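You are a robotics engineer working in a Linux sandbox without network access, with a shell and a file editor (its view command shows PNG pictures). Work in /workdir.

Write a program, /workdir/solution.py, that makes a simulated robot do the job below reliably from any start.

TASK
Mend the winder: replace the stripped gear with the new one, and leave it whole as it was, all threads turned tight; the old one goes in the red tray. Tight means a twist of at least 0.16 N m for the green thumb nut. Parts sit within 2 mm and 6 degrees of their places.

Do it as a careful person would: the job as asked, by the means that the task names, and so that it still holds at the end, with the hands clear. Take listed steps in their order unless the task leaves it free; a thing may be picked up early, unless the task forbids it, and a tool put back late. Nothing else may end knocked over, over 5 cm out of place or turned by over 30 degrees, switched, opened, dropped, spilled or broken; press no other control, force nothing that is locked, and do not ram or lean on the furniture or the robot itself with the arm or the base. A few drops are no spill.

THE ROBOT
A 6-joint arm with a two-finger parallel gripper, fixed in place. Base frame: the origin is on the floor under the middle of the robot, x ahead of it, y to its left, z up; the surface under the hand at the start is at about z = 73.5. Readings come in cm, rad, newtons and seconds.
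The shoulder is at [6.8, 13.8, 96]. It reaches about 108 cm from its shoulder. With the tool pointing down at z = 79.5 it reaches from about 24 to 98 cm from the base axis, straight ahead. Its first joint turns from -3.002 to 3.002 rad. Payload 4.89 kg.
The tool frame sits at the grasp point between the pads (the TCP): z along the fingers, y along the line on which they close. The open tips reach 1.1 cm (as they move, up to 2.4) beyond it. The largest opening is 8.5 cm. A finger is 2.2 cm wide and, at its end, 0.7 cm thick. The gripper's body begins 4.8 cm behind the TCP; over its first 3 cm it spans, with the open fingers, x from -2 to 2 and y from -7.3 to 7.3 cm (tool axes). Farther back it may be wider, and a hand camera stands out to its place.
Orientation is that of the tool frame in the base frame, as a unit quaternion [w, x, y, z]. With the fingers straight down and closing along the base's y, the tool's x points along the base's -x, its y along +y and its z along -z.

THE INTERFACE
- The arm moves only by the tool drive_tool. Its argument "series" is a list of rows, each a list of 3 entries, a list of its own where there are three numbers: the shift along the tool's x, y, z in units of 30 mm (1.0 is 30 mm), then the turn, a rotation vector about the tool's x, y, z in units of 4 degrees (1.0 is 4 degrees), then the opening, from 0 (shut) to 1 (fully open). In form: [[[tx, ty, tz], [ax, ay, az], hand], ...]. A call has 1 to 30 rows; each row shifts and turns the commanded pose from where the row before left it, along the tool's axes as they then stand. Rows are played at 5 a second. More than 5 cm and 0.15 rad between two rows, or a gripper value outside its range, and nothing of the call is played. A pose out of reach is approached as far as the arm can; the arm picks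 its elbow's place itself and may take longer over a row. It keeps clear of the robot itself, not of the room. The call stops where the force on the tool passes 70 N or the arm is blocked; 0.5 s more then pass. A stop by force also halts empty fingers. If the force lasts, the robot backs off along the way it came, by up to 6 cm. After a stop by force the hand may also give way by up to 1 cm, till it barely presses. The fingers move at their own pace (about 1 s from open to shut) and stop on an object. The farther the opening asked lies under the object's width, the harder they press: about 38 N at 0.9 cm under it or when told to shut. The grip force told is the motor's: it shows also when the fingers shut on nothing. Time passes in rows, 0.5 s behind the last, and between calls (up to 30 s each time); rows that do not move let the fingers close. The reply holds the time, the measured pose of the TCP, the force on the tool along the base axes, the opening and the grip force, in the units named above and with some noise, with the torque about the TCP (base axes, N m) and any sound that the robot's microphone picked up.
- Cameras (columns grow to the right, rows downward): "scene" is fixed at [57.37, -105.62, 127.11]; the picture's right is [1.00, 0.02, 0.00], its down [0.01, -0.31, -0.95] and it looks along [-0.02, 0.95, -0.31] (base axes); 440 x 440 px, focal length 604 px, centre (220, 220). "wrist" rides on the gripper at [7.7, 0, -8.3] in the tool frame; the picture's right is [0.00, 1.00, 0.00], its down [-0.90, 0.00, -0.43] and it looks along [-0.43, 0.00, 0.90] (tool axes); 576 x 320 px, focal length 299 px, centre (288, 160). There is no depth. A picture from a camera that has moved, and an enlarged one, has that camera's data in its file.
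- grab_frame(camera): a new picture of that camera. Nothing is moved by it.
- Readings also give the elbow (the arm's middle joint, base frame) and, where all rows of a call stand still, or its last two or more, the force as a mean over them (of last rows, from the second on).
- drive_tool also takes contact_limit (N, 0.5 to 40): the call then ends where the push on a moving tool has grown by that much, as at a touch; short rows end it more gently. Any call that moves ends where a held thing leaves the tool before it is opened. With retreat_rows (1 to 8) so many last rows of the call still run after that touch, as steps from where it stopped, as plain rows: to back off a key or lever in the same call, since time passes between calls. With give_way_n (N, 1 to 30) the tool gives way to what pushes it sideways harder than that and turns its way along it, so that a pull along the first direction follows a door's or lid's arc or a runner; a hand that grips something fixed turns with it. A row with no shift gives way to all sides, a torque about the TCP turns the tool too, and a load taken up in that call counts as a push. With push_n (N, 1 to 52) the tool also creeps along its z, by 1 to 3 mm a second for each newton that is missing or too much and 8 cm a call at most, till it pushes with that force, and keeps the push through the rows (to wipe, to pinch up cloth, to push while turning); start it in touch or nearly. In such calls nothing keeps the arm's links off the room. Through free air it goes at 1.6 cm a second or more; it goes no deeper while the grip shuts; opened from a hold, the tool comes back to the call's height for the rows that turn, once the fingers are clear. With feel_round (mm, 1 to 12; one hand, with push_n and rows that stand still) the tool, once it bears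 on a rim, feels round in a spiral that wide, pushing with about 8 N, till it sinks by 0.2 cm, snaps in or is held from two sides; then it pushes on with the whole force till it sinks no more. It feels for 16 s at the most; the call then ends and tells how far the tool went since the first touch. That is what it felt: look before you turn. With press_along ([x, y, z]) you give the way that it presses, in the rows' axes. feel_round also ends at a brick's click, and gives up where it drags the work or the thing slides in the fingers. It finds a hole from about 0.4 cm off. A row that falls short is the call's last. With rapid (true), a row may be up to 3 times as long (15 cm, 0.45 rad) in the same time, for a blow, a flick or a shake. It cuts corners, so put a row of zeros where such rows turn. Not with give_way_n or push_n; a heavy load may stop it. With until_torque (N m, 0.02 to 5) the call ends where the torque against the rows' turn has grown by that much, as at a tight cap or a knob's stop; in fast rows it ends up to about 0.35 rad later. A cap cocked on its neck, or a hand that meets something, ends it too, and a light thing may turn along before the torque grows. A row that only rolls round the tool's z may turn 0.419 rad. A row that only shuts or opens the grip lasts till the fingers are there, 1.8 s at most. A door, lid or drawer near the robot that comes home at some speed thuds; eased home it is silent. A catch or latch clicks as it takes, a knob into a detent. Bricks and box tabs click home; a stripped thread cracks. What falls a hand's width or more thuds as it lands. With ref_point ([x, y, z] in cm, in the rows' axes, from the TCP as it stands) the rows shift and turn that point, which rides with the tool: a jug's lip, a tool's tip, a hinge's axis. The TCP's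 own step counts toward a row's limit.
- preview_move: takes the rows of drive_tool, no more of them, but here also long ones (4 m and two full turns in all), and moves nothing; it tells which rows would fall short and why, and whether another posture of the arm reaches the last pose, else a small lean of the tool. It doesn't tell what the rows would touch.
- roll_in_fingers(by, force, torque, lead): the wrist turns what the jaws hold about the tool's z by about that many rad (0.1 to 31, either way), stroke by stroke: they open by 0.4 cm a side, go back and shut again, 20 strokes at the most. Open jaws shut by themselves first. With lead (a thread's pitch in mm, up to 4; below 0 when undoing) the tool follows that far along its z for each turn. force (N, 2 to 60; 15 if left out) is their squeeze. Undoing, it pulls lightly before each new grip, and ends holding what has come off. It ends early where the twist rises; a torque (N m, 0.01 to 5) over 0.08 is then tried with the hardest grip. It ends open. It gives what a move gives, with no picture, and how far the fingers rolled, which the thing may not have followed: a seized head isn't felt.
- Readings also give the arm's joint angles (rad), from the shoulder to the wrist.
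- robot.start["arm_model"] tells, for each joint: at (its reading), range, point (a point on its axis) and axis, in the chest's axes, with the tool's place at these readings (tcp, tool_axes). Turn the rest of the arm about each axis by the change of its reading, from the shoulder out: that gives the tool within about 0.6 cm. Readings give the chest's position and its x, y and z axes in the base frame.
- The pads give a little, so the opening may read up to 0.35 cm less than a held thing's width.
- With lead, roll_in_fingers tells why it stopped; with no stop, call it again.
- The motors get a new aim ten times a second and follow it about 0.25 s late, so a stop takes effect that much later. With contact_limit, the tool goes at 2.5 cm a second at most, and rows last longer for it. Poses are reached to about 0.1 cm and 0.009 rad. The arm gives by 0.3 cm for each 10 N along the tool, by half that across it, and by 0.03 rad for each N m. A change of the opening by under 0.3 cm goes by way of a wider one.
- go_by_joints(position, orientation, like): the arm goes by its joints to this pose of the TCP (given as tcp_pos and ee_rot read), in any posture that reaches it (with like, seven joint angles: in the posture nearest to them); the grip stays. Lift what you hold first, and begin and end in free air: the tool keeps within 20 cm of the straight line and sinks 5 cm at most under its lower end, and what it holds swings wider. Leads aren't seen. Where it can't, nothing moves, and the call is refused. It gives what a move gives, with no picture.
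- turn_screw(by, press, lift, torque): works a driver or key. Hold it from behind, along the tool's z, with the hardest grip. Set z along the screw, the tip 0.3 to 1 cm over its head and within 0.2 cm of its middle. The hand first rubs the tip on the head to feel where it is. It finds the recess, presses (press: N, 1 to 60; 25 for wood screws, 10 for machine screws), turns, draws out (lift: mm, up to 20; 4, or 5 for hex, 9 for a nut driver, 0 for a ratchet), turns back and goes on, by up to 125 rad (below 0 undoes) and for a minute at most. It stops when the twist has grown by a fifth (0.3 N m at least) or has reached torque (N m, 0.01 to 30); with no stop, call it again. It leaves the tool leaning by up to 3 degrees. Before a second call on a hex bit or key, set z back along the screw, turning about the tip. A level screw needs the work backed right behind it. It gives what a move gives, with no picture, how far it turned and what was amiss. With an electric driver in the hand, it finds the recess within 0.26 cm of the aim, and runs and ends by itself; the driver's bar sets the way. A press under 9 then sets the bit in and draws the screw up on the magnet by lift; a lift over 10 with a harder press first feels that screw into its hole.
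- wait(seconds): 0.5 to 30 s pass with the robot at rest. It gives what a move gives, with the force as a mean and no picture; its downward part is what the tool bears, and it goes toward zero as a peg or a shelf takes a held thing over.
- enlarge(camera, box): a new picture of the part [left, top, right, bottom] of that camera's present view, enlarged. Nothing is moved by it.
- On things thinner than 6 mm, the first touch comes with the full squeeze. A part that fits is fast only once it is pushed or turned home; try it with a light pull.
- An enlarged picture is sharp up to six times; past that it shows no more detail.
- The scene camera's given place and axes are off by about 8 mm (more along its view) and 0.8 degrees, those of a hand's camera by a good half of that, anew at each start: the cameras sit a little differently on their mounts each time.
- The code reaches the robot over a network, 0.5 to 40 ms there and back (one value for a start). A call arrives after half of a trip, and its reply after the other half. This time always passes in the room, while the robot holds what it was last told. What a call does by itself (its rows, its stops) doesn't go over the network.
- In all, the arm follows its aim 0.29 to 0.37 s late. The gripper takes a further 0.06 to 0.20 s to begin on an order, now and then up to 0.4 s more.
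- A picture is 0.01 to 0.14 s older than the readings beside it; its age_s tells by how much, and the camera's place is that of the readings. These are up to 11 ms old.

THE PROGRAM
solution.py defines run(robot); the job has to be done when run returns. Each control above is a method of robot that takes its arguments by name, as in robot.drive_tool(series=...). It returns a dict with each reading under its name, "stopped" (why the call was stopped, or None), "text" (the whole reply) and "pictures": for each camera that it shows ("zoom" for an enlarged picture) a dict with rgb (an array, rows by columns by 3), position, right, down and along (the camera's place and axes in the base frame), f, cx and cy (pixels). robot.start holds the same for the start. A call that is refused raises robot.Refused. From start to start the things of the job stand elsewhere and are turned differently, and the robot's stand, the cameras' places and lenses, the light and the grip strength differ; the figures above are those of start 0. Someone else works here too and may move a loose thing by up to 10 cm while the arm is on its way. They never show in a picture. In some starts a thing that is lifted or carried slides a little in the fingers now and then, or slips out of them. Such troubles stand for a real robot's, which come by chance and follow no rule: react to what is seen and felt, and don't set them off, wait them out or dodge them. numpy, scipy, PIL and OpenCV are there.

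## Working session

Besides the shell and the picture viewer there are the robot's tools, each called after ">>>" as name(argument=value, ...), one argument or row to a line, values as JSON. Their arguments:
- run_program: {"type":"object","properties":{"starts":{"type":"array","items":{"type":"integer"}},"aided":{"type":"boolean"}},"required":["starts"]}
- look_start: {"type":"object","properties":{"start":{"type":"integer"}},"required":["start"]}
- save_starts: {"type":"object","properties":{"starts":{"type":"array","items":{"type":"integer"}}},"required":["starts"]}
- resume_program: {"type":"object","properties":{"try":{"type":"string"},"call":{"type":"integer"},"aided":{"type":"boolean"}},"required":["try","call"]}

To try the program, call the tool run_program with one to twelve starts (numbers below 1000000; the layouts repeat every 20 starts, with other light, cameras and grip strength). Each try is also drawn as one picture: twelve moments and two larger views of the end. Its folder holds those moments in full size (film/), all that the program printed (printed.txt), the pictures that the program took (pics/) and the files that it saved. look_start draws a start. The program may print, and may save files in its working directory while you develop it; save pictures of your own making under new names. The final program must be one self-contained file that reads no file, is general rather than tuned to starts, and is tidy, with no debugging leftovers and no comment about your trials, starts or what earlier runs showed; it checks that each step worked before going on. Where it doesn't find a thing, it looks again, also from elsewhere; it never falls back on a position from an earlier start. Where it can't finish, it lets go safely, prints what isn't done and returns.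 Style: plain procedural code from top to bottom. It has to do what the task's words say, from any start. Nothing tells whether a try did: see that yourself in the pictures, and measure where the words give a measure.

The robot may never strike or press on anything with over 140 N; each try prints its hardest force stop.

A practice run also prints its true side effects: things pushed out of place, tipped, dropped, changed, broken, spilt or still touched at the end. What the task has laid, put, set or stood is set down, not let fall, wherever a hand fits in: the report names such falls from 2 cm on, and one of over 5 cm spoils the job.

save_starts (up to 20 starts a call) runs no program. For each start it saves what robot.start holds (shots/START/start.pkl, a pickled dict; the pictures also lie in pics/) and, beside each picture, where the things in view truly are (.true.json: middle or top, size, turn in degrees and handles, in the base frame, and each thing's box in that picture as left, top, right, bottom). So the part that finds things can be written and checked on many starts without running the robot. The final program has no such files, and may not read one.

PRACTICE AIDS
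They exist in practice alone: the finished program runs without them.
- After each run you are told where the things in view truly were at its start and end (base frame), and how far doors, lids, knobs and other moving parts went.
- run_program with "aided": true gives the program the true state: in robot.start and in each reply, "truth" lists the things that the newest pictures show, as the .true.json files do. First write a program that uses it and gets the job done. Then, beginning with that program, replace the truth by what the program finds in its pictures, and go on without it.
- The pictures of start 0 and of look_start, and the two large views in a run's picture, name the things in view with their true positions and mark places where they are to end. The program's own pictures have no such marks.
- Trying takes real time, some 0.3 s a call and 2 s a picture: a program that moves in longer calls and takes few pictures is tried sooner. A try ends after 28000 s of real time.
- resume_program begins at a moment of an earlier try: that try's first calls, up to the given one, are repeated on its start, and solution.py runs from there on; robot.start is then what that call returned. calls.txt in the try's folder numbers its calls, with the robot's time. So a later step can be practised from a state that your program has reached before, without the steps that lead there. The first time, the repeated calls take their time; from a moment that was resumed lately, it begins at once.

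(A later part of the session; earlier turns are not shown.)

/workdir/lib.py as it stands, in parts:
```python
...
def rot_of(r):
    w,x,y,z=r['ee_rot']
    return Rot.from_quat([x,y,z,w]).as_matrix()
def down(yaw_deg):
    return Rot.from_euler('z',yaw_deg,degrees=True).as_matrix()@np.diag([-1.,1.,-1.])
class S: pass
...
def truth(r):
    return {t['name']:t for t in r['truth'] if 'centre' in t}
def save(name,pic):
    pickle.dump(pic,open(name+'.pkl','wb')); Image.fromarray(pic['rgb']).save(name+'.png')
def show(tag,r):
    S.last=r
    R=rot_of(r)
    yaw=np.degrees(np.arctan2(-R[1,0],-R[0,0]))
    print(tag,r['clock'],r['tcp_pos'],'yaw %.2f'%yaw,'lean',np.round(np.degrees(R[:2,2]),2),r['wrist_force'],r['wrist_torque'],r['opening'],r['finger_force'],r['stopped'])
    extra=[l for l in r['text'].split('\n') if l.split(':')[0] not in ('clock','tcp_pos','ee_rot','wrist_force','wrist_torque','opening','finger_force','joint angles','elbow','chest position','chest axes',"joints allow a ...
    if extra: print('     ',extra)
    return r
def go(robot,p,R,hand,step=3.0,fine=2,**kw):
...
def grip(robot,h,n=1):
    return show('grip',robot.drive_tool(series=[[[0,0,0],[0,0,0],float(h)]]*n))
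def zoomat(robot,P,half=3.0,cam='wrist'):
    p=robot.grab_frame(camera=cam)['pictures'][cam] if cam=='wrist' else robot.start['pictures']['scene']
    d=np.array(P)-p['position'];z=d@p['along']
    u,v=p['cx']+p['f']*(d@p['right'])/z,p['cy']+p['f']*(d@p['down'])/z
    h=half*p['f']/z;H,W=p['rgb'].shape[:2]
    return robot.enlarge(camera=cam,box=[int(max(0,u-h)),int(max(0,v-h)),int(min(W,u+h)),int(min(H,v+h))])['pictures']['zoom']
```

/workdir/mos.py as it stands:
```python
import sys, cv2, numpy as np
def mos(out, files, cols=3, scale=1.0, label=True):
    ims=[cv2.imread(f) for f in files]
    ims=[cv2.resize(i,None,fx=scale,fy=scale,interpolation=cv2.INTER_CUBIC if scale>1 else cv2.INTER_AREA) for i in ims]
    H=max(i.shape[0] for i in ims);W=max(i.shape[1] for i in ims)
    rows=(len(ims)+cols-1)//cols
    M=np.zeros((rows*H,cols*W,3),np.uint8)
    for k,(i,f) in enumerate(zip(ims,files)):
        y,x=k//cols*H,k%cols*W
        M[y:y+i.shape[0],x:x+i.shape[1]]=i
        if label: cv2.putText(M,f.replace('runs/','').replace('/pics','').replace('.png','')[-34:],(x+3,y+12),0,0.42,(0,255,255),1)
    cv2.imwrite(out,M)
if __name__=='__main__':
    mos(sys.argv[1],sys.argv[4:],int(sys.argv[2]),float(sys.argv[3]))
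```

```bash
cd /workdir; grep -v "^{'stopped" runs/004_start0/printed.txt | cut -c1-220; cat runs/004_start0/calls.txt | tr '\n' ';'; ls runs/004_start0/pics/*.png;  P=runs/004_start0/pics; python3 mos.py v/a.png 3 1 $(ls $P/*zoom.png | head -3)  $(ls $P/*zoom.png | tail -2) $(ls $P/*wrist.png | tail -1)
```

```text
go [56.4  2.7 90. ] 4.2 [56.43, 2.72, 90.11] yaw -45.03 lean [-0.17  0.19] [-0.5, 0.7, 0.5] [0.03, -0.04, -0.01] 4.29 0.0 None
go [56.4  2.7 85.5] 7.3 [56.47, 2.67, 85.5] yaw -45.03 lean [-0.04 -0.11] [-0.2, -0.6, 0.1] [-0.02, 0.0, 0.0] 4.29 0.1 None
grip 9.2 [56.46, 2.66, 85.5] yaw -45.03 lean [-0.19  0.45] [-0.1, 0.3, -0.4] [-0.02, 0.0, -0.03] 2.6 14.1 None
      ['mean force: [-0.06, 0.21, -0.01]']
roll 72.3 [56.49, 2.61, 85.78] yaw 130.10 lean [ 0.01 -0.51] [-0.5, -0.3, -0.4] [0.0, -0.01, -0.01] 3.9 0.0 None
      ['mean force: [0.22, 0.08, 0.13]', 'fingers rolled: -12.497', 'strokes: 6']
{'name': 'green thumb nut', 'centre': [56.4, 2.7, 83.8], 'size': [2.6, 2.6, 1.5], 'yaw': -49.0, 'tilt': 0, 'foot_top_z': [83.0, 84.5]}
roll 137.1 [56.46, 2.66, 86.05] yaw 126.51 lean [ 0.31 -0.15] [0.0, 0.2, 0.1] [-0.04, 0.02, 0.01] 3.9 0.1 None
      ['mean force: [0.03, -0.25, 0.09]', 'fingers rolled: -12.497', 'strokes: 5']
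{'name': 'green thumb nut', 'centre': [56.4, 2.7, 84.0], 'size': [2.6, 2.6, 1.5], 'yaw': -52.0, 'tilt': 0, 'foot_top_z': [83.3, 84.8]}
roll 200.8 [56.43, 2.72, 86.37] yaw 122.36 lean [-0.3   0.17] [-0.5, 0.3, 0.3] [0.01, -0.03, 0.01] 3.9 0.0 None
      ['mean force: [-0.09, 0.02, -0.14]', 'fingers rolled: -12.497', 'strokes: 5']
{'name': 'green thumb nut', 'centre': [56.4, 2.7, 84.3], 'size': [2.6, 2.6, 1.5], 'yaw': -56.0, 'tilt': 0, 'foot_top_z': [83.5, 85.0]}
roll 219.3 [56.44, 2.68, 86.95] yaw 142.44 lean [-0.61  0.33] [0.0, 0.3, -0.1] [-0.01, 0.01, 0.01] 2.63 38.1 it has come off its thread and is still held
      ['fingers rolled: -3.491', 'strokes: 2', 'stopped: it has come off its thread and is still held']
{'name': 'green thumb nut', 'centre': [56.4, 2.7, 84.8], 'size': [2.6, 2.6, 1.5], 'yaw': 143.0, 'tilt': 1, 'foot_top_z': [84.0, 85.6]}
1 2.5 s drive_tool;2 3.3 s drive_tool;3 4.2 s drive_tool;4 5.7 s drive_tool;5 6.5 s drive_tool;6 7.3 s drive_tool;7 7.3 s grab_frame;8 7.4 s enlarge;9 9.2 s drive_tool;10 9.2 s grab_frame;11 9.3 s enlarge;12 9.3 s enlarge;13 72.3 s roll_in_fingers;14 72.3 s enlarge;15 72.3 s grab_frame;16 137.1 s roll_in_fingers;17 137.1 s enlarge;18 137.1 s grab_frame;19 200.8 s roll_in_fingers;20 200.8 s enlarge;21 200.8 s grab_frame;22 219.3 s roll_in_fingers;23 219.3 s enlarge;24 219.3 s grab_frame;runs/004_start0/pics/000_scene.png
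runs/004_start0/pics/000_wrist.png
runs/004_start0/pics/008_wrist.png
runs/004_start0/pics/009_zoom.png
runs/004_start0/pics/011_wrist.png
runs/004_start0/pics/012_zoom.png
runs/004_start0/pics/013_zoom.png
runs/004_start0/pics/016_zoom.png
runs/004_start0/pics/017_wrist.png
runs/004_start0/pics/020_zoom.png
runs/004_start0/pics/021_wrist.png
runs/004_start0/pics/024_zoom.png
runs/004_start0/pics/025_wrist.png
runs/004_start0/pics/028_zoom.png
runs/004_start0/pics/029_wrist.png
```

View /workdir/v/a.png

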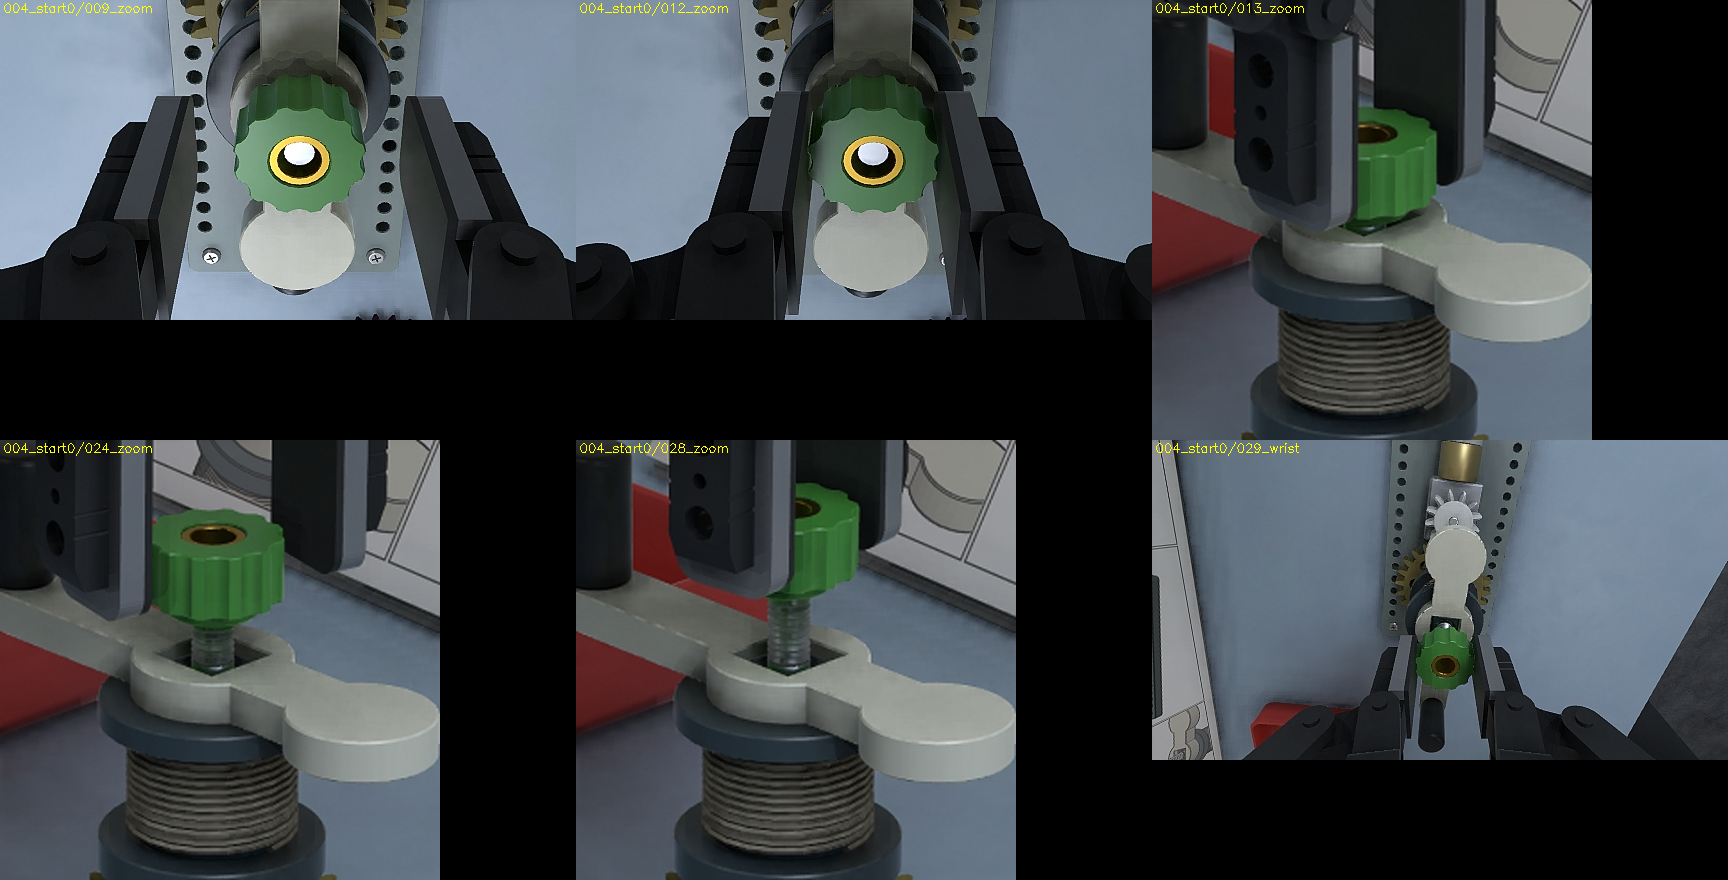

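```bash
cd /workdir; cat >> lib.py <<'EOF'
U=np.array([1,-1,0])/2**.5; V=np.array([1,1,0])/2**.5; Zu=np.array([0,0,1.])
def view(robot,name,P,yaw,h,half,back=2.0,hand=1.0):
    R=down(yaw); P=np.array(P,float)
    cam=P+Zu*h+R[:,0]*back
    go(robot,cam-R@[7.7,0,-8.3],R,hand,fine=0)
    S.last=robot.wait(seconds=0.5)
    z=zoomat(robot,P,half); z['tcp']=S.last['tcp_pos']; z['ee_rot']=S.last['ee_rot']
    save(name,z)
def touch(robot,dist,h,lim=4):
    n=int(min(30,np.ceil(dist/0.1)))
    return show('touch',robot.drive_tool(series=[[[0,0,dist/n/3],[0,0,0],h]]*n,contact_limit=lim))
def up(robot,d,h,step=1.0):
    n=int(np.ceil(d/step))
    return show('up',robot.drive_tool(series=[[[0,0,-d/n/3],[0,0,0],h]]*n))
EOF
cat lib.py > solution.py; cat >> solution.py <<'EOF'

def run(robot):
    S.last=robot.start
    c=np.array([56.4,2.7,0])
    def T(n): print('   ',truth(robot.grab_frame(camera='wrist')).get(n))
    up(robot,4,0)
    pn=c+4*U-11*V
    go(robot,pn+[0,0,90],down(45),0,fine=0); save('nut_held',zoomat(robot,pn+[0,0,88.5]))
    go(robot,pn+[0,0,77],down(45),0); touch(robot,2,0); grip(robot,0.5); up(robot,14,0.5); T('green thumb nut')
    view(robot,'nut_a',pn+[0,0,75],45,14,2.5)
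    go(robot,pn+[0,0,90],down(45),1,fine=0)
    view(robot,'crank_a',c+[0,0,82.7],45,14,4)
    view(robot,'crank_b',c+[0,0,82.7],45,14,4,back=8)
    view(robot,'crank_c',c+[0,0,82.7],-45,14,2,back=2)
    go(robot,c+[0,0,89],down(135),0.5)
    go(robot,c+[0,0,84.45],down(135),0.5,step=1.5); grip(robot,0); save('crank_held',zoomat(robot,c+[0,0,82.7],4))
    up(robot,4,0,0.5); save('crank_held2',zoomat(robot,c+[0,0,86.7],4)); T('hand crank')
    pc=c-9*U-13*V
    go(robot,pc+[0,0,88],down(135),0,fine=0)
    go(robot,pc+[0,0,77],down(135),0); touch(robot,2,0); grip(robot,0.5); up(robot,14,0.5); T('hand crank')
    view(robot,'drum_a',c+[0,0,82],45,14,2.5)
    view(robot,'drum_b',c+[0,0,82],45,14,3,back=9)
    save('drum_s',zoomat(robot,c+[0,0,81],4,'scene'))
    go(robot,c+[0,0,89],down(135),0.7)
    go(robot,c+[0,0,81.0],down(135),0.7,step=1.5); grip(robot,0.3); save('drum_held',zoomat(robot,c+[0,0,82],4))
    up(robot,8,0.3,0.5); save('drum_held2',zoomat(robot,c+[0,0,90],4)); T('string drum')
    pd=c-12*U-3*V
    go(robot,pd+[0,0,89],down(135),0.3,fine=0)
    go(robot,pd+[0,0,77.5],down(135),0.3); touch(robot,2,0.3); grip(robot,0.7); up(robot,14,0.7); T('string drum')
    view(robot,'drum_c',pd+[0,0,77],45,14,2.5)
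    go(robot,pd+[0,0,92],down(45),1,fine=0)
    view(robot,'gear_a',c+[0,0,78],45,18,4)
    view(robot,'gear_b',c+[0,0,79],45,16,5,back=9)
    save('gear_s',zoomat(robot,c+[0,0,80],5,'scene'))
    go(robot,c+[0,0,89],down(135),0.5)
    go(robot,c+[0,0,80.0],down(135),0.5,step=1.5); grip(robot,0); save('gear_held',zoomat(robot,c+[0,0,78.5],4))
    up(robot,9,0,0.5); save('gear_held2',zoomat(robot,c+[0,0,87.5],4)); T('stripped gear')
    pt=np.array([47.9,25.3,0])
    go(robot,pt+[0,0,89],down(135),0,fine=0)
    go(robot,pt+[0,0,78.5],down(135),0); touch(robot,2.5,0); grip(robot,0.5); up(robot,14,0.5); T('stripped gear')
    view(robot,'post_a',c+[0,0,78]+2*U,45,18,5)
    view(robot,'post_b',c+[0,0,80],45,16,5,back=9)
    save('post_s',zoomat(robot,c+[0,0,80],5,'scene'))
    for y in (-60,-15,45,105,150):
        view(robot,'plate_%d'%y,c+4*U+[0,0,74],y,24,11,back=7)
EOF
```

```text
(no output)
```

>>> resume_program(
  try="004_start0",
  call=24,
  aided=true,
)

```text
start 0: the program crashed; ended at 281 s after 55 calls; force stops 0; side effects: none; picture: runs/005_start0/film.png
truly, at the start (base frame, cm): new gear middle [73.4, -8.7, 74.8], turned -101.0 degrees; string drum middle [56.4, 2.7, 80.5], turned -45.0 degrees; hand crank middle [56.1, 3.0, 83.6], turned -45.0 degrees; green thumb nut middle [56.4, 2.7, 83.5], turned -45.0 degrees; stripped gear middle [56.4, 2.7, 77.8], turned -45.0 degrees; red tray top [47.9, 25.3, 73.9], turned -45.0 degrees; red tray middle [47.9, 25.3, 74.9], turned -45.0 degrees; winder leaflet middle [73.6, 26.3, 86.8], turned -49.0 degrees
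truly, at the end (base frame, cm): new gear middle [73.4, -8.7, 74.8], turned -101.0 degrees; string drum middle [56.4, 2.7, 80.5], turned -45.0 degrees; hand crank middle [40.5, 0.1, 75.2], turned -45.0 degrees; green thumb nut middle [51.3, -7.6, 74.2], turned 46.0 degrees; stripped gear middle [56.4, 2.7, 77.8], turned -45.0 degrees; red tray top [47.9, 25.3, 73.9], turned -45.0 degrees; red tray middle [47.9, 25.3, 74.9], turned -45.0 degrees; winder leaflet middle [73.6, 26.3, 86.8], turned -49.0 degrees
, 84.43] yaw 134.97 lean [0.41 0.08] [0.2, -0.6, 0.1] [0.01, 0.0, 0.0] 4.29 0.0 None
grip 258.8 [56.39, 2.64, 84.42] yaw 134.97 lean [0.41 0.08] [0.1, 0.6, 1.3] [0.02, 0.03, -0.02] 3.01 37.5 None
      ['mean force: [0.32, 0.03, -0.22]']
up 261.2 [56.42, 2.47, 88.35] yaw 134.97 lean [0.41 0.08] [0.0, -0.4, -0.3] [0.02, 0.03, -0.01] 3.01 38.2 None
    {'name': 'hand crank', 'centre': [56.1, 2.8, 87.5], 'size': [11.2, 3.0, 3.4], 'yaw': -45.0, 'tilt': 0, 'foot_top_z': [85.8, 89.3]}
go [40.84 -0.13 88.  ] 263.3 [40.97, -0.04, 87.8] yaw 134.97 lean [ 0.06 -0.15] [-0.1, 0.6, -0.2] [0.04, 0.01, 0.02] 3.01 37.8 None
go [40.84 -0.13 77.  ] 266.4 [40.79, -0.13, 77.06] yaw 134.97 lean [-0.04 -0.11] [-0.4, -0.1, 0.6] [0.01, -0.01, 0.01] 3.01 37.4 None
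touch 269.8 [40.78, -0.24, 76.01] yaw 134.97 lean [-0.04 -0.11] [0.8, -0.4, 0.5] [-0.03, -0.01, 0.01] 3.01 38.3 stopped in row 14: the force on the tool changed by as much as was asked; the commanded pose now lies on the row's line, as far along as the tool got
      ["stopped in row 14: the force on the tool changed by as much as was asked; the commanded pose now lies on the row's line, as far along as the tool got"]
grip 271.0 [40.77, -0.24, 76.01] yaw 134.97 lean [-0.04 -0.11] [-0.1, -0.3, 0.5] [0.0, 0.02, 0.0] 4.25 0.0 None
      ['mean force: [-0.18, -0.03, 0.16]']
up 274.4 [40.79, -0.19, 89.95] yaw 134.97 lean [-0.04 -0.11] [0.1, -1.8, 0.4] [0.01, 0.03, 0.01] 4.25 0.0 None
    {'name': 'hand crank', 'centre': [40.5, 0.1, 75.2], 'size': [11.2, 3.0, 3.4], 'yaw': -45.0, 'tilt': 0, 'foot_top_z': [73.5, 76.9]}
go [60.43  6.73 87.7 ] 277.5 [60.38, 6.78, 87.64] yaw 45.18 lean [-0.33  0.49] [0.5, 0.6, 1.0] [-0.04, 0.03, 0.02] 8.53 0.0 None
go [55.48  1.78 87.7 ] 279.9 [55.52, 1.64, 87.78] yaw 44.67 lean [ 0.09 -0.21] [0.3, 0.4, -0.2] [0.02, 0.03, -0.02] 8.53 0.0 None
Traceback (most recent call last):
  File "solution.py", line 92, in run
    save('drum_s',zoomat(robot,c+[0,0,81],4,'scene'))
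                  ~~~~~~^^^^^^^^^^^^^^^^^^^^^^^^^^^^
  File "solution.py", line 51, in zoomat
    p=robot.grab_frame(camera=cam)['pictures'][cam] if cam=='wrist' else robot.start['pictures']['scene']
                                                                         ~~~~~~~~~~~~~~~~~~~~~~~^^^^^^^^^
KeyError: 'scene'
```

```bash
cd /workdir; sed -i "s/ if cam=='wrist' else robot.start\['pictures'\]\['scene'\]//" lib.py; python3 - <<'EOF'
s=open('solution.py').read()
body=s[s.index('def run(robot):'):]
a=body.index('    up(robot,4,0)\n'); b=body.index("    save('drum_s'")
open('solution.py','w').write(open('lib.py').read()+'\n'+body[:a]+body[b:])
EOF
tail -3 runs/005_start0/calls.txt; ls runs/005_start0
```

```text
77 280.9 s wait
78 281.0 s grab_frame
79 281.0 s enlarge
calls.txt
crank_a.pkl
crank_a.png
crank_b.pkl
crank_b.png
crank_c.pkl
crank_c.png
crank_held.pkl
crank_held.png
crank_held2.pkl
crank_held2.png
drum_a.pkl
drum_a.png
drum_b.pkl
drum_b.png
film
film.png
nut_a.pkl
nut_a.png
nut_held.pkl
nut_held.png
pics
printed.txt
solution.py
```

>>> resume_program(
  try="005_start0",
  call=79,
  aided=true,
)

```text
start 0: the program ran to its end; ended at 369 s after 86 calls; force stops 0; side effects: none; picture: runs/006_start0/film.png
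truly, at the start (base frame, cm): new gear middle [73.4, -8.7, 74.8], turned -101.0 degrees; string drum middle [56.4, 2.7, 80.5], turned -45.0 degrees; hand crank middle [56.1, 3.0, 83.6], turned -45.0 degrees; green thumb nut middle [56.4, 2.7, 83.5], turned -45.0 degrees; stripped gear middle [56.4, 2.7, 77.8], turned -45.0 degrees; red tray top [47.9, 25.3, 73.9], turned -45.0 degrees; red tray middle [47.9, 25.3, 74.9], turned -45.0 degrees; winder leaflet middle [73.6, 26.3, 86.8], turned -49.0 degrees
truly, at the end (base frame, cm): new gear middle [73.4, -8.7, 74.8], turned -101.0 degrees; string drum middle [45.8, 8.9, 75.5], turned -45.0 degrees; hand crank middle [40.5, 0.0, 75.2], turned -45.0 degrees; green thumb nut middle [51.3, -7.6, 74.2], turned 46.0 degrees; stripped gear middle [47.7, 25.3, 75.2], turned -45.0 degrees; red tray top [47.9, 25.3, 73.9], turned -45.0 degrees; winder leaflet middle [73.6, 26.3, 86.8], turned -49.0 degrees; red tray middle [47.9, 25.3, 74.9], turned -45.0 degrees
. ] 326.4 [56.46, 2.64, 79.97] yaw 135.44 lean [0.09 0.21] [0.1, -0.4, 0.0] [0.01, 0.0, -0.01] 4.28 0.0 None
grip 327.9 [56.46, 2.64, 79.99] yaw 135.44 lean [0.09 0.21] [-0.1, -0.3, 0.0] [0.01, 0.0, 0.01] 2.46 37.4 None
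      ['mean force: [-0.15, 0.01, 0.41]']
up 332.2 [56.59, 2.63, 89.04] yaw 135.44 lean [0.19 0.17] [-0.4, -0.1, -0.1] [0.0, -0.01, 0.02] 2.46 37.4 None
    {'name': 'stripped gear', 'centre': [56.6, 2.7, 86.8], 'size': [6.4, 6.4, 2.6], 'yaw': -45.0, 'tilt': 0, 'foot_top_z': [85.5, 88.1]}
go [47.9 25.3 89. ] 335.1 [47.92, 25.43, 89.15] yaw 134.97 lean [-0.32  0.13] [0.2, 0.2, -0.5] [0.03, -0.02, -0.03] 2.46 37.9 None
go [47.9 25.3 78.5] 337.3 [47.88, 25.26, 78.49] yaw 134.97 lean [0.04 0.11] [-1.0, -0.1, -0.1] [0.02, 0.06, 0.03] 2.46 37.9 None
touch 340.0 [47.71, 25.3, 77.41] yaw 134.97 lean [0.04 0.11] [-0.8, 0.1, -0.1] [-0.02, 0.01, 0.0] 2.46 37.8 stopped in row 11: the force on the tool changed by as much as was asked; the commanded pose now lies on the row's line, as far along as the tool got
      ["stopped in row 11: the force on the tool changed by as much as was asked; the commanded pose now lies on the row's line, as far along as the tool got"]
grip 341.2 [47.71, 25.3, 77.41] yaw 134.97 lean [0.04 0.11] [-0.1, -0.7, -0.3] [-0.01, 0.02, 0.03] 4.27 0.0 None
      ['mean force: [0.1, 0.08, 0.17]']
up 344.7 [47.76, 25.21, 91.27] yaw 134.97 lean [0.04 0.11] [0.3, -0.7, 1.3] [-0.02, 0.01, -0.01] 4.27 0.1 None
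    {'name': 'stripped gear', 'centre': [47.7, 25.3, 75.2], 'size': [6.4, 6.4, 2.6], 'yaw': -45.0, 'tilt': 0, 'foot_top_z': [73.9, 76.5]}
go [61.84  5.32 87.7 ] 347.7 [61.73, 5.32, 88.0] yaw 44.77 lean [-0.02 -0.26] [-0.3, -0.6, 0.5] [0.03, 0.0, 0.01] 8.54 0.1 None
go [55.48  1.78 87.7 ] 350.2 [55.34, 1.72, 87.63] yaw 45.03 lean [0.23 0.34] [0.0, -0.4, 0.1] [0.01, -0.02, 0.03] 8.54 0.1 None
go [59.58 -0.73 89.7 ] 355.0 [59.75, -0.72, 89.7] yaw -60.16 lean [ 0.1  -0.06] [-0.3, 0.1, -0.4] [-0.03, 0.01, -0.03] 8.54 0.0 None
go [59.9  -0.31 89.7 ] 358.1 [59.88, -0.26, 89.79] yaw -14.95 lean [ 0.11 -0.01] [0.3, -0.3, -0.1] [-0.02, 0.0, 0.0] 8.54 0.1 None
go [59.72  0.37 89.7 ] 361.5 [59.75, 0.33, 89.6] yaw 45.03 lean [-0.26  0.02] [0.1, -0.3, -1.1] [0.01, -0.04, 0.01] 8.54 0.1 None
go [59.05  0.55 89.7 ] 365.0 [59.02, 0.64, 89.72] yaw 105.27 lean [-0.02  0.16] [0.7, -0.1, -0.3] [0.01, 0.0, -0.02] 8.54 0.0 None
go [58.62  0.22 89.7 ] 368.0 [58.69, 0.15, 89.8] yaw 150.09 lean [-0.11  0.03] [-0.3, 0.3, -0.1] [0.0, 0.0, -0.01] 8.54 0.2 None
```

```bash
cd /workdir; A=runs/005_start0; B=runs/006_start0; python3 mos.py v/a.png 3 1.1 $A/{nut_held,nut_a,crank_a,crank_b,crank_c,crank_held,crank_held2,drum_a,drum_b}.png $B/{drum_held,drum_held2,drum_c}.png;  python3 mos.py v/b.png 3 1.1 $B/{drum_s,gear_s,post_s,gear_a,gear_b,gear_held,gear_held2,post_a,post_b}.png; grep -E "^(grip|up|touch)" $B/printed.txt | cut -c1-130
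```

```text
grip 288.9 [56.41, 2.69, 81.01] yaw 134.82 lean [0.03 0.36] [0.4, 0.3, 0.8] [-0.01, 0.01, 0.0] 4.2 38.1 None
up 292.9 [56.32, 2.58, 89.02] yaw 134.82 lean [0.03 0.36] [0.0, -0.4, -0.1] [-0.04, -0.01, 0.0] 4.2 38.5 None
touch 302.1 [45.73, 8.93, 76.04] yaw 135.33 lean [ 0.32 -0.13] [-0.5, -0.4, 1.6] [0.03, 0.0, 0.01] 4.2 37.8 stopped in row 18: the
grip 303.1 [45.73, 8.93, 76.04] yaw 135.33 lean [ 0.32 -0.13] [0.4, 0.2, 0.9] [0.02, 0.0, 0.0] 5.96 0.0 None
up 306.6 [45.57, 8.94, 90.11] yaw 135.33 lean [ 0.42 -0.17] [-0.7, -0.4, 0.4] [-0.02, -0.01, 0.0] 5.96 0.0 None
grip 327.9 [56.46, 2.64, 79.99] yaw 135.44 lean [0.09 0.21] [-0.1, -0.3, 0.0] [0.01, 0.0, 0.01] 2.46 37.4 None
up 332.2 [56.59, 2.63, 89.04] yaw 135.44 lean [0.19 0.17] [-0.4, -0.1, -0.1] [0.0, -0.01, 0.02] 2.46 37.4 None
touch 340.0 [47.71, 25.3, 77.41] yaw 134.97 lean [0.04 0.11] [-0.8, 0.1, -0.1] [-0.02, 0.01, 0.0] 2.46 37.8 stopped in row 11: the
grip 341.2 [47.71, 25.3, 77.41] yaw 134.97 lean [0.04 0.11] [-0.1, -0.7, -0.3] [-0.01, 0.02, 0.03] 4.27 0.0 None
up 344.7 [47.76, 25.21, 91.27] yaw 134.97 lean [0.04 0.11] [0.3, -0.7, 1.3] [-0.02, 0.01, -0.01] 4.27 0.1 None
```

View /workdir/v/a.png

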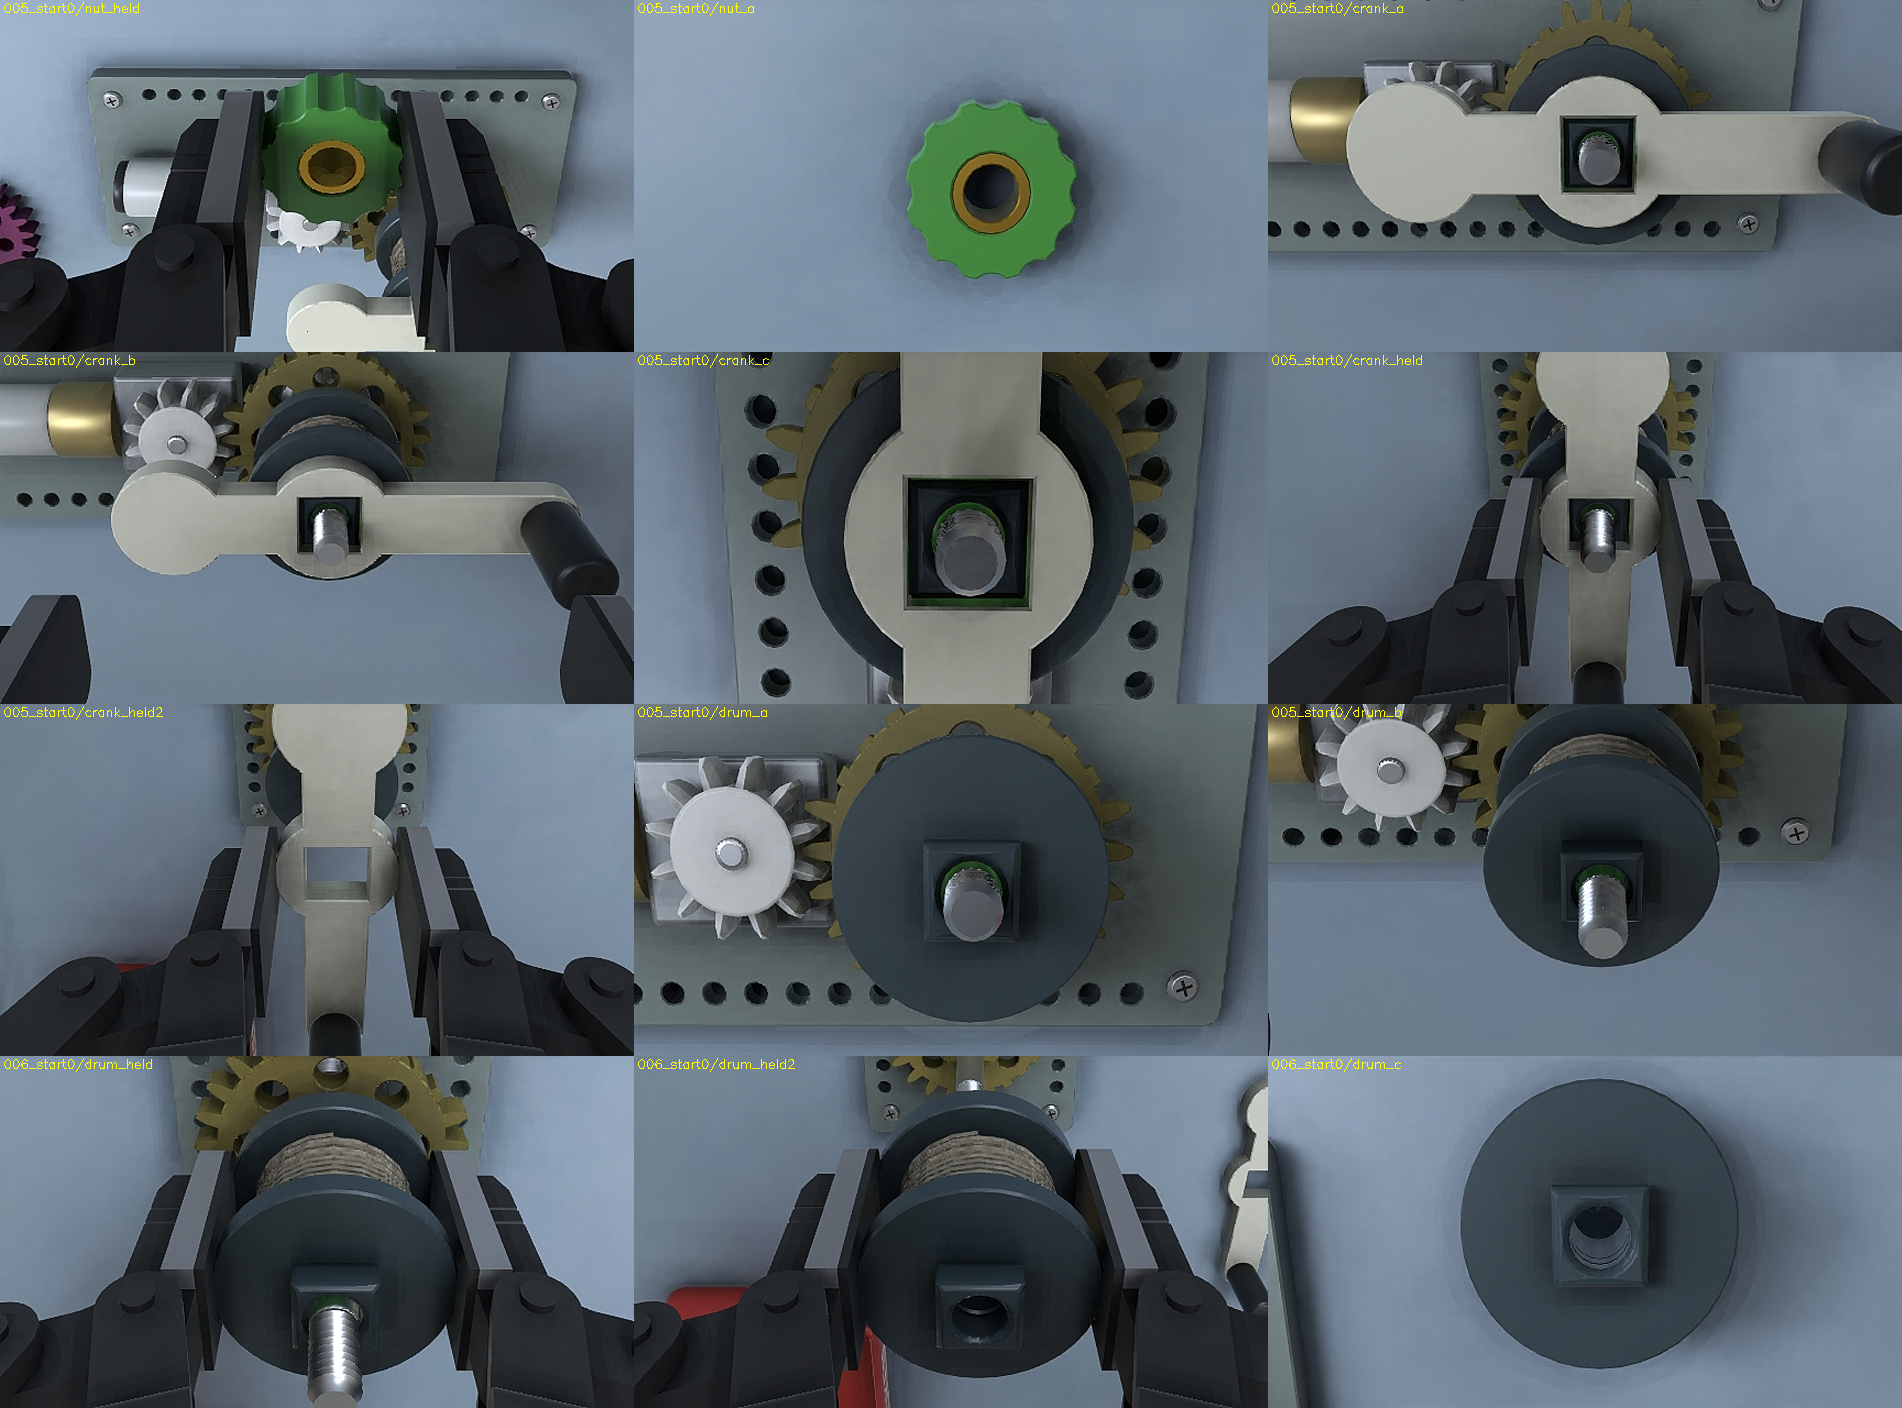

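View /workdir/v/b.png

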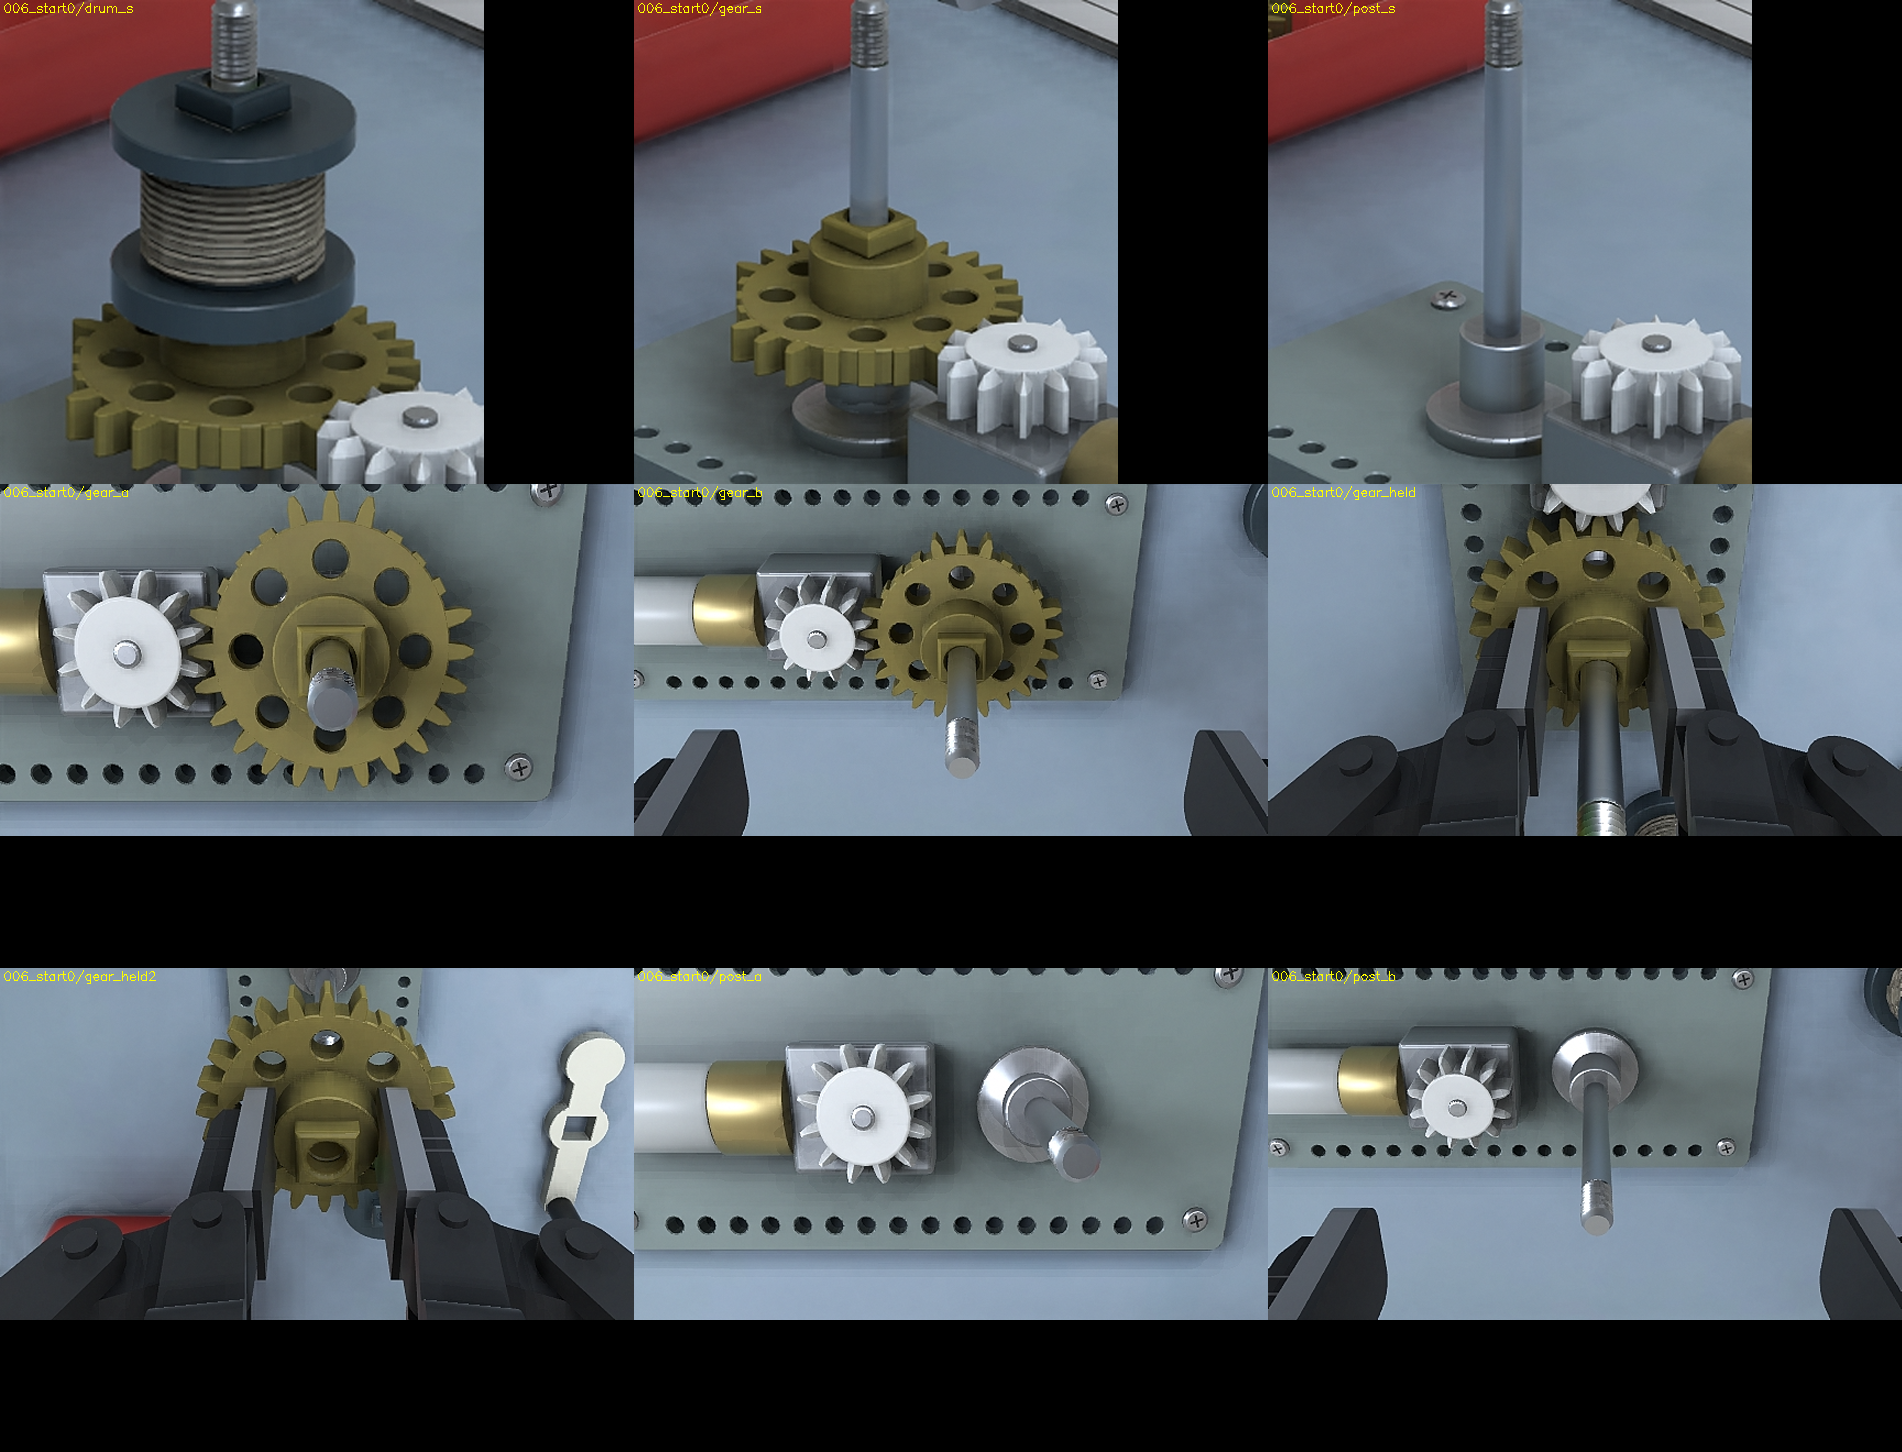

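```bash
cd /workdir; cat > cal0.py <<'EOF'
import pickle,glob,numpy as np,cv2
from scipy.spatial.transform import Rotation as Rot
from scipy.optimize import least_squares
from lib import *
np.set_printoptions(precision=3,suppress=True,linewidth=150)
c=np.array([56.4,2.7,0])
def rect(p,z,ur,vr,res=0.03,c=c):
    us=np.arange(*ur,res);vs=np.arange(*vr,res)
    P=c+us[None,:,None]*U+vs[:,None,None]*V+Zu*z
    d=P-p['position'];w=d@p['along']
    return cv2.remap(p['rgb'],(p['cx']+p['f']*(d@p['right'])/w-.5).astype('f4'),(p['cy']+p['f']*(d@p['down'])/w-.5).astype('f4'),cv2.INTER_CUBIC)
if __name__=='__main__':
    ims=[]
    for f in sorted(glob.glob('runs/00[56]*/*.pkl')):
        p=pickle.load(open(f,'rb'))
        if 'tcp' not in p: continue
        R=rot_of(p);C=np.c_[p['right'],p['down'],p['along']]
        M=R.T@C
        print(f,p['f'],R.T@(p['position']-p['tcp']),p['position']-p['tcp']-R@[7.7,0,-8.3],M[:,2])
        if 'plate' in f: ims.append(rect(p,74.1,(-7,15),(-6,6),0.04))
    ims.append(ims[0]*0)
    Image.fromarray(np.vstack([np.hstack(ims[:3]),np.hstack(ims[3:])])).save('v/a.png')
EOF
python3 cal0.py
```

```text
runs/005_start0/crank_a.pkl 613.4 [ 7.765  0.081 -8.236] [-0.103  0.011 -0.064] [-0.43  -0.     0.903]
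runs/005_start0/crank_b.pkl 638.0 [ 7.737  0.081 -8.246] [-0.083  0.031 -0.054] [-0.43  -0.     0.903]
runs/005_start0/crank_c.pkl 1075.2 [ 7.761 -0.055 -8.238] [-0.081  0.004 -0.063] [-0.432 -0.     0.902]
runs/005_start0/drum_a.pkl 854.4 [ 7.754  0.079 -8.229] [-0.094  0.018 -0.07 ] [-0.43  -0.001  0.903]
runs/005_start0/drum_b.pkl 886.0 [ 7.765  0.07  -8.244] [-0.096  0.004 -0.056] [-0.431 -0.     0.902]
runs/005_start0/nut_a.pkl 854.4 [ 7.752  0.086 -8.258] [-0.098  0.025 -0.042] [-0.43  -0.     0.903]
runs/006_start0/drum_c.pkl 846.8 [ 7.738  0.075 -8.261] [-0.08   0.026 -0.038] [-0.429  0.     0.903]
runs/006_start0/gear_a.pkl 747.6 [ 7.757  0.092 -8.256] [-0.105  0.024 -0.044] [-0.43  -0.002  0.903]
runs/006_start0/gear_b.pkl 587.1 [ 7.741  0.099 -8.263] [-0.099  0.041 -0.038] [-0.431 -0.     0.903]
runs/006_start0/plate_-15.pkl 392.2 [ 7.756 -0.005 -8.271] [-0.056  0.01  -0.029] [-0.429 -0.     0.903]
runs/006_start0/plate_-60.pkl 392.2 [ 7.718 -0.084 -8.255] [-0.081 -0.026 -0.046] [-0.429 -0.     0.903]
runs/006_start0/plate_105.pkl 392.2 [ 7.68   0.079 -8.232] [-0.082 -0.002 -0.068] [-0.43   0.     0.903]
runs/006_start0/plate_150.pkl 393.8 [ 7.59   0.056 -8.255] [-0.123  0.006 -0.045] [-0.43   0.002  0.903]
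runs/006_start0/plate_45.pkl 387.4 [ 7.739  0.081 -8.247] [-0.085  0.03  -0.053] [-0.429 -0.001  0.903]
runs/006_start0/post_a.pkl 669.2 [ 7.742  0.063 -8.248] [-0.074  0.015 -0.052] [-0.43  -0.     0.903]
runs/006_start0/post_b.pkl 583.5 [ 7.757  0.098 -8.25 ] [-0.109  0.029 -0.05 ] [-0.431  0.001  0.902]
```

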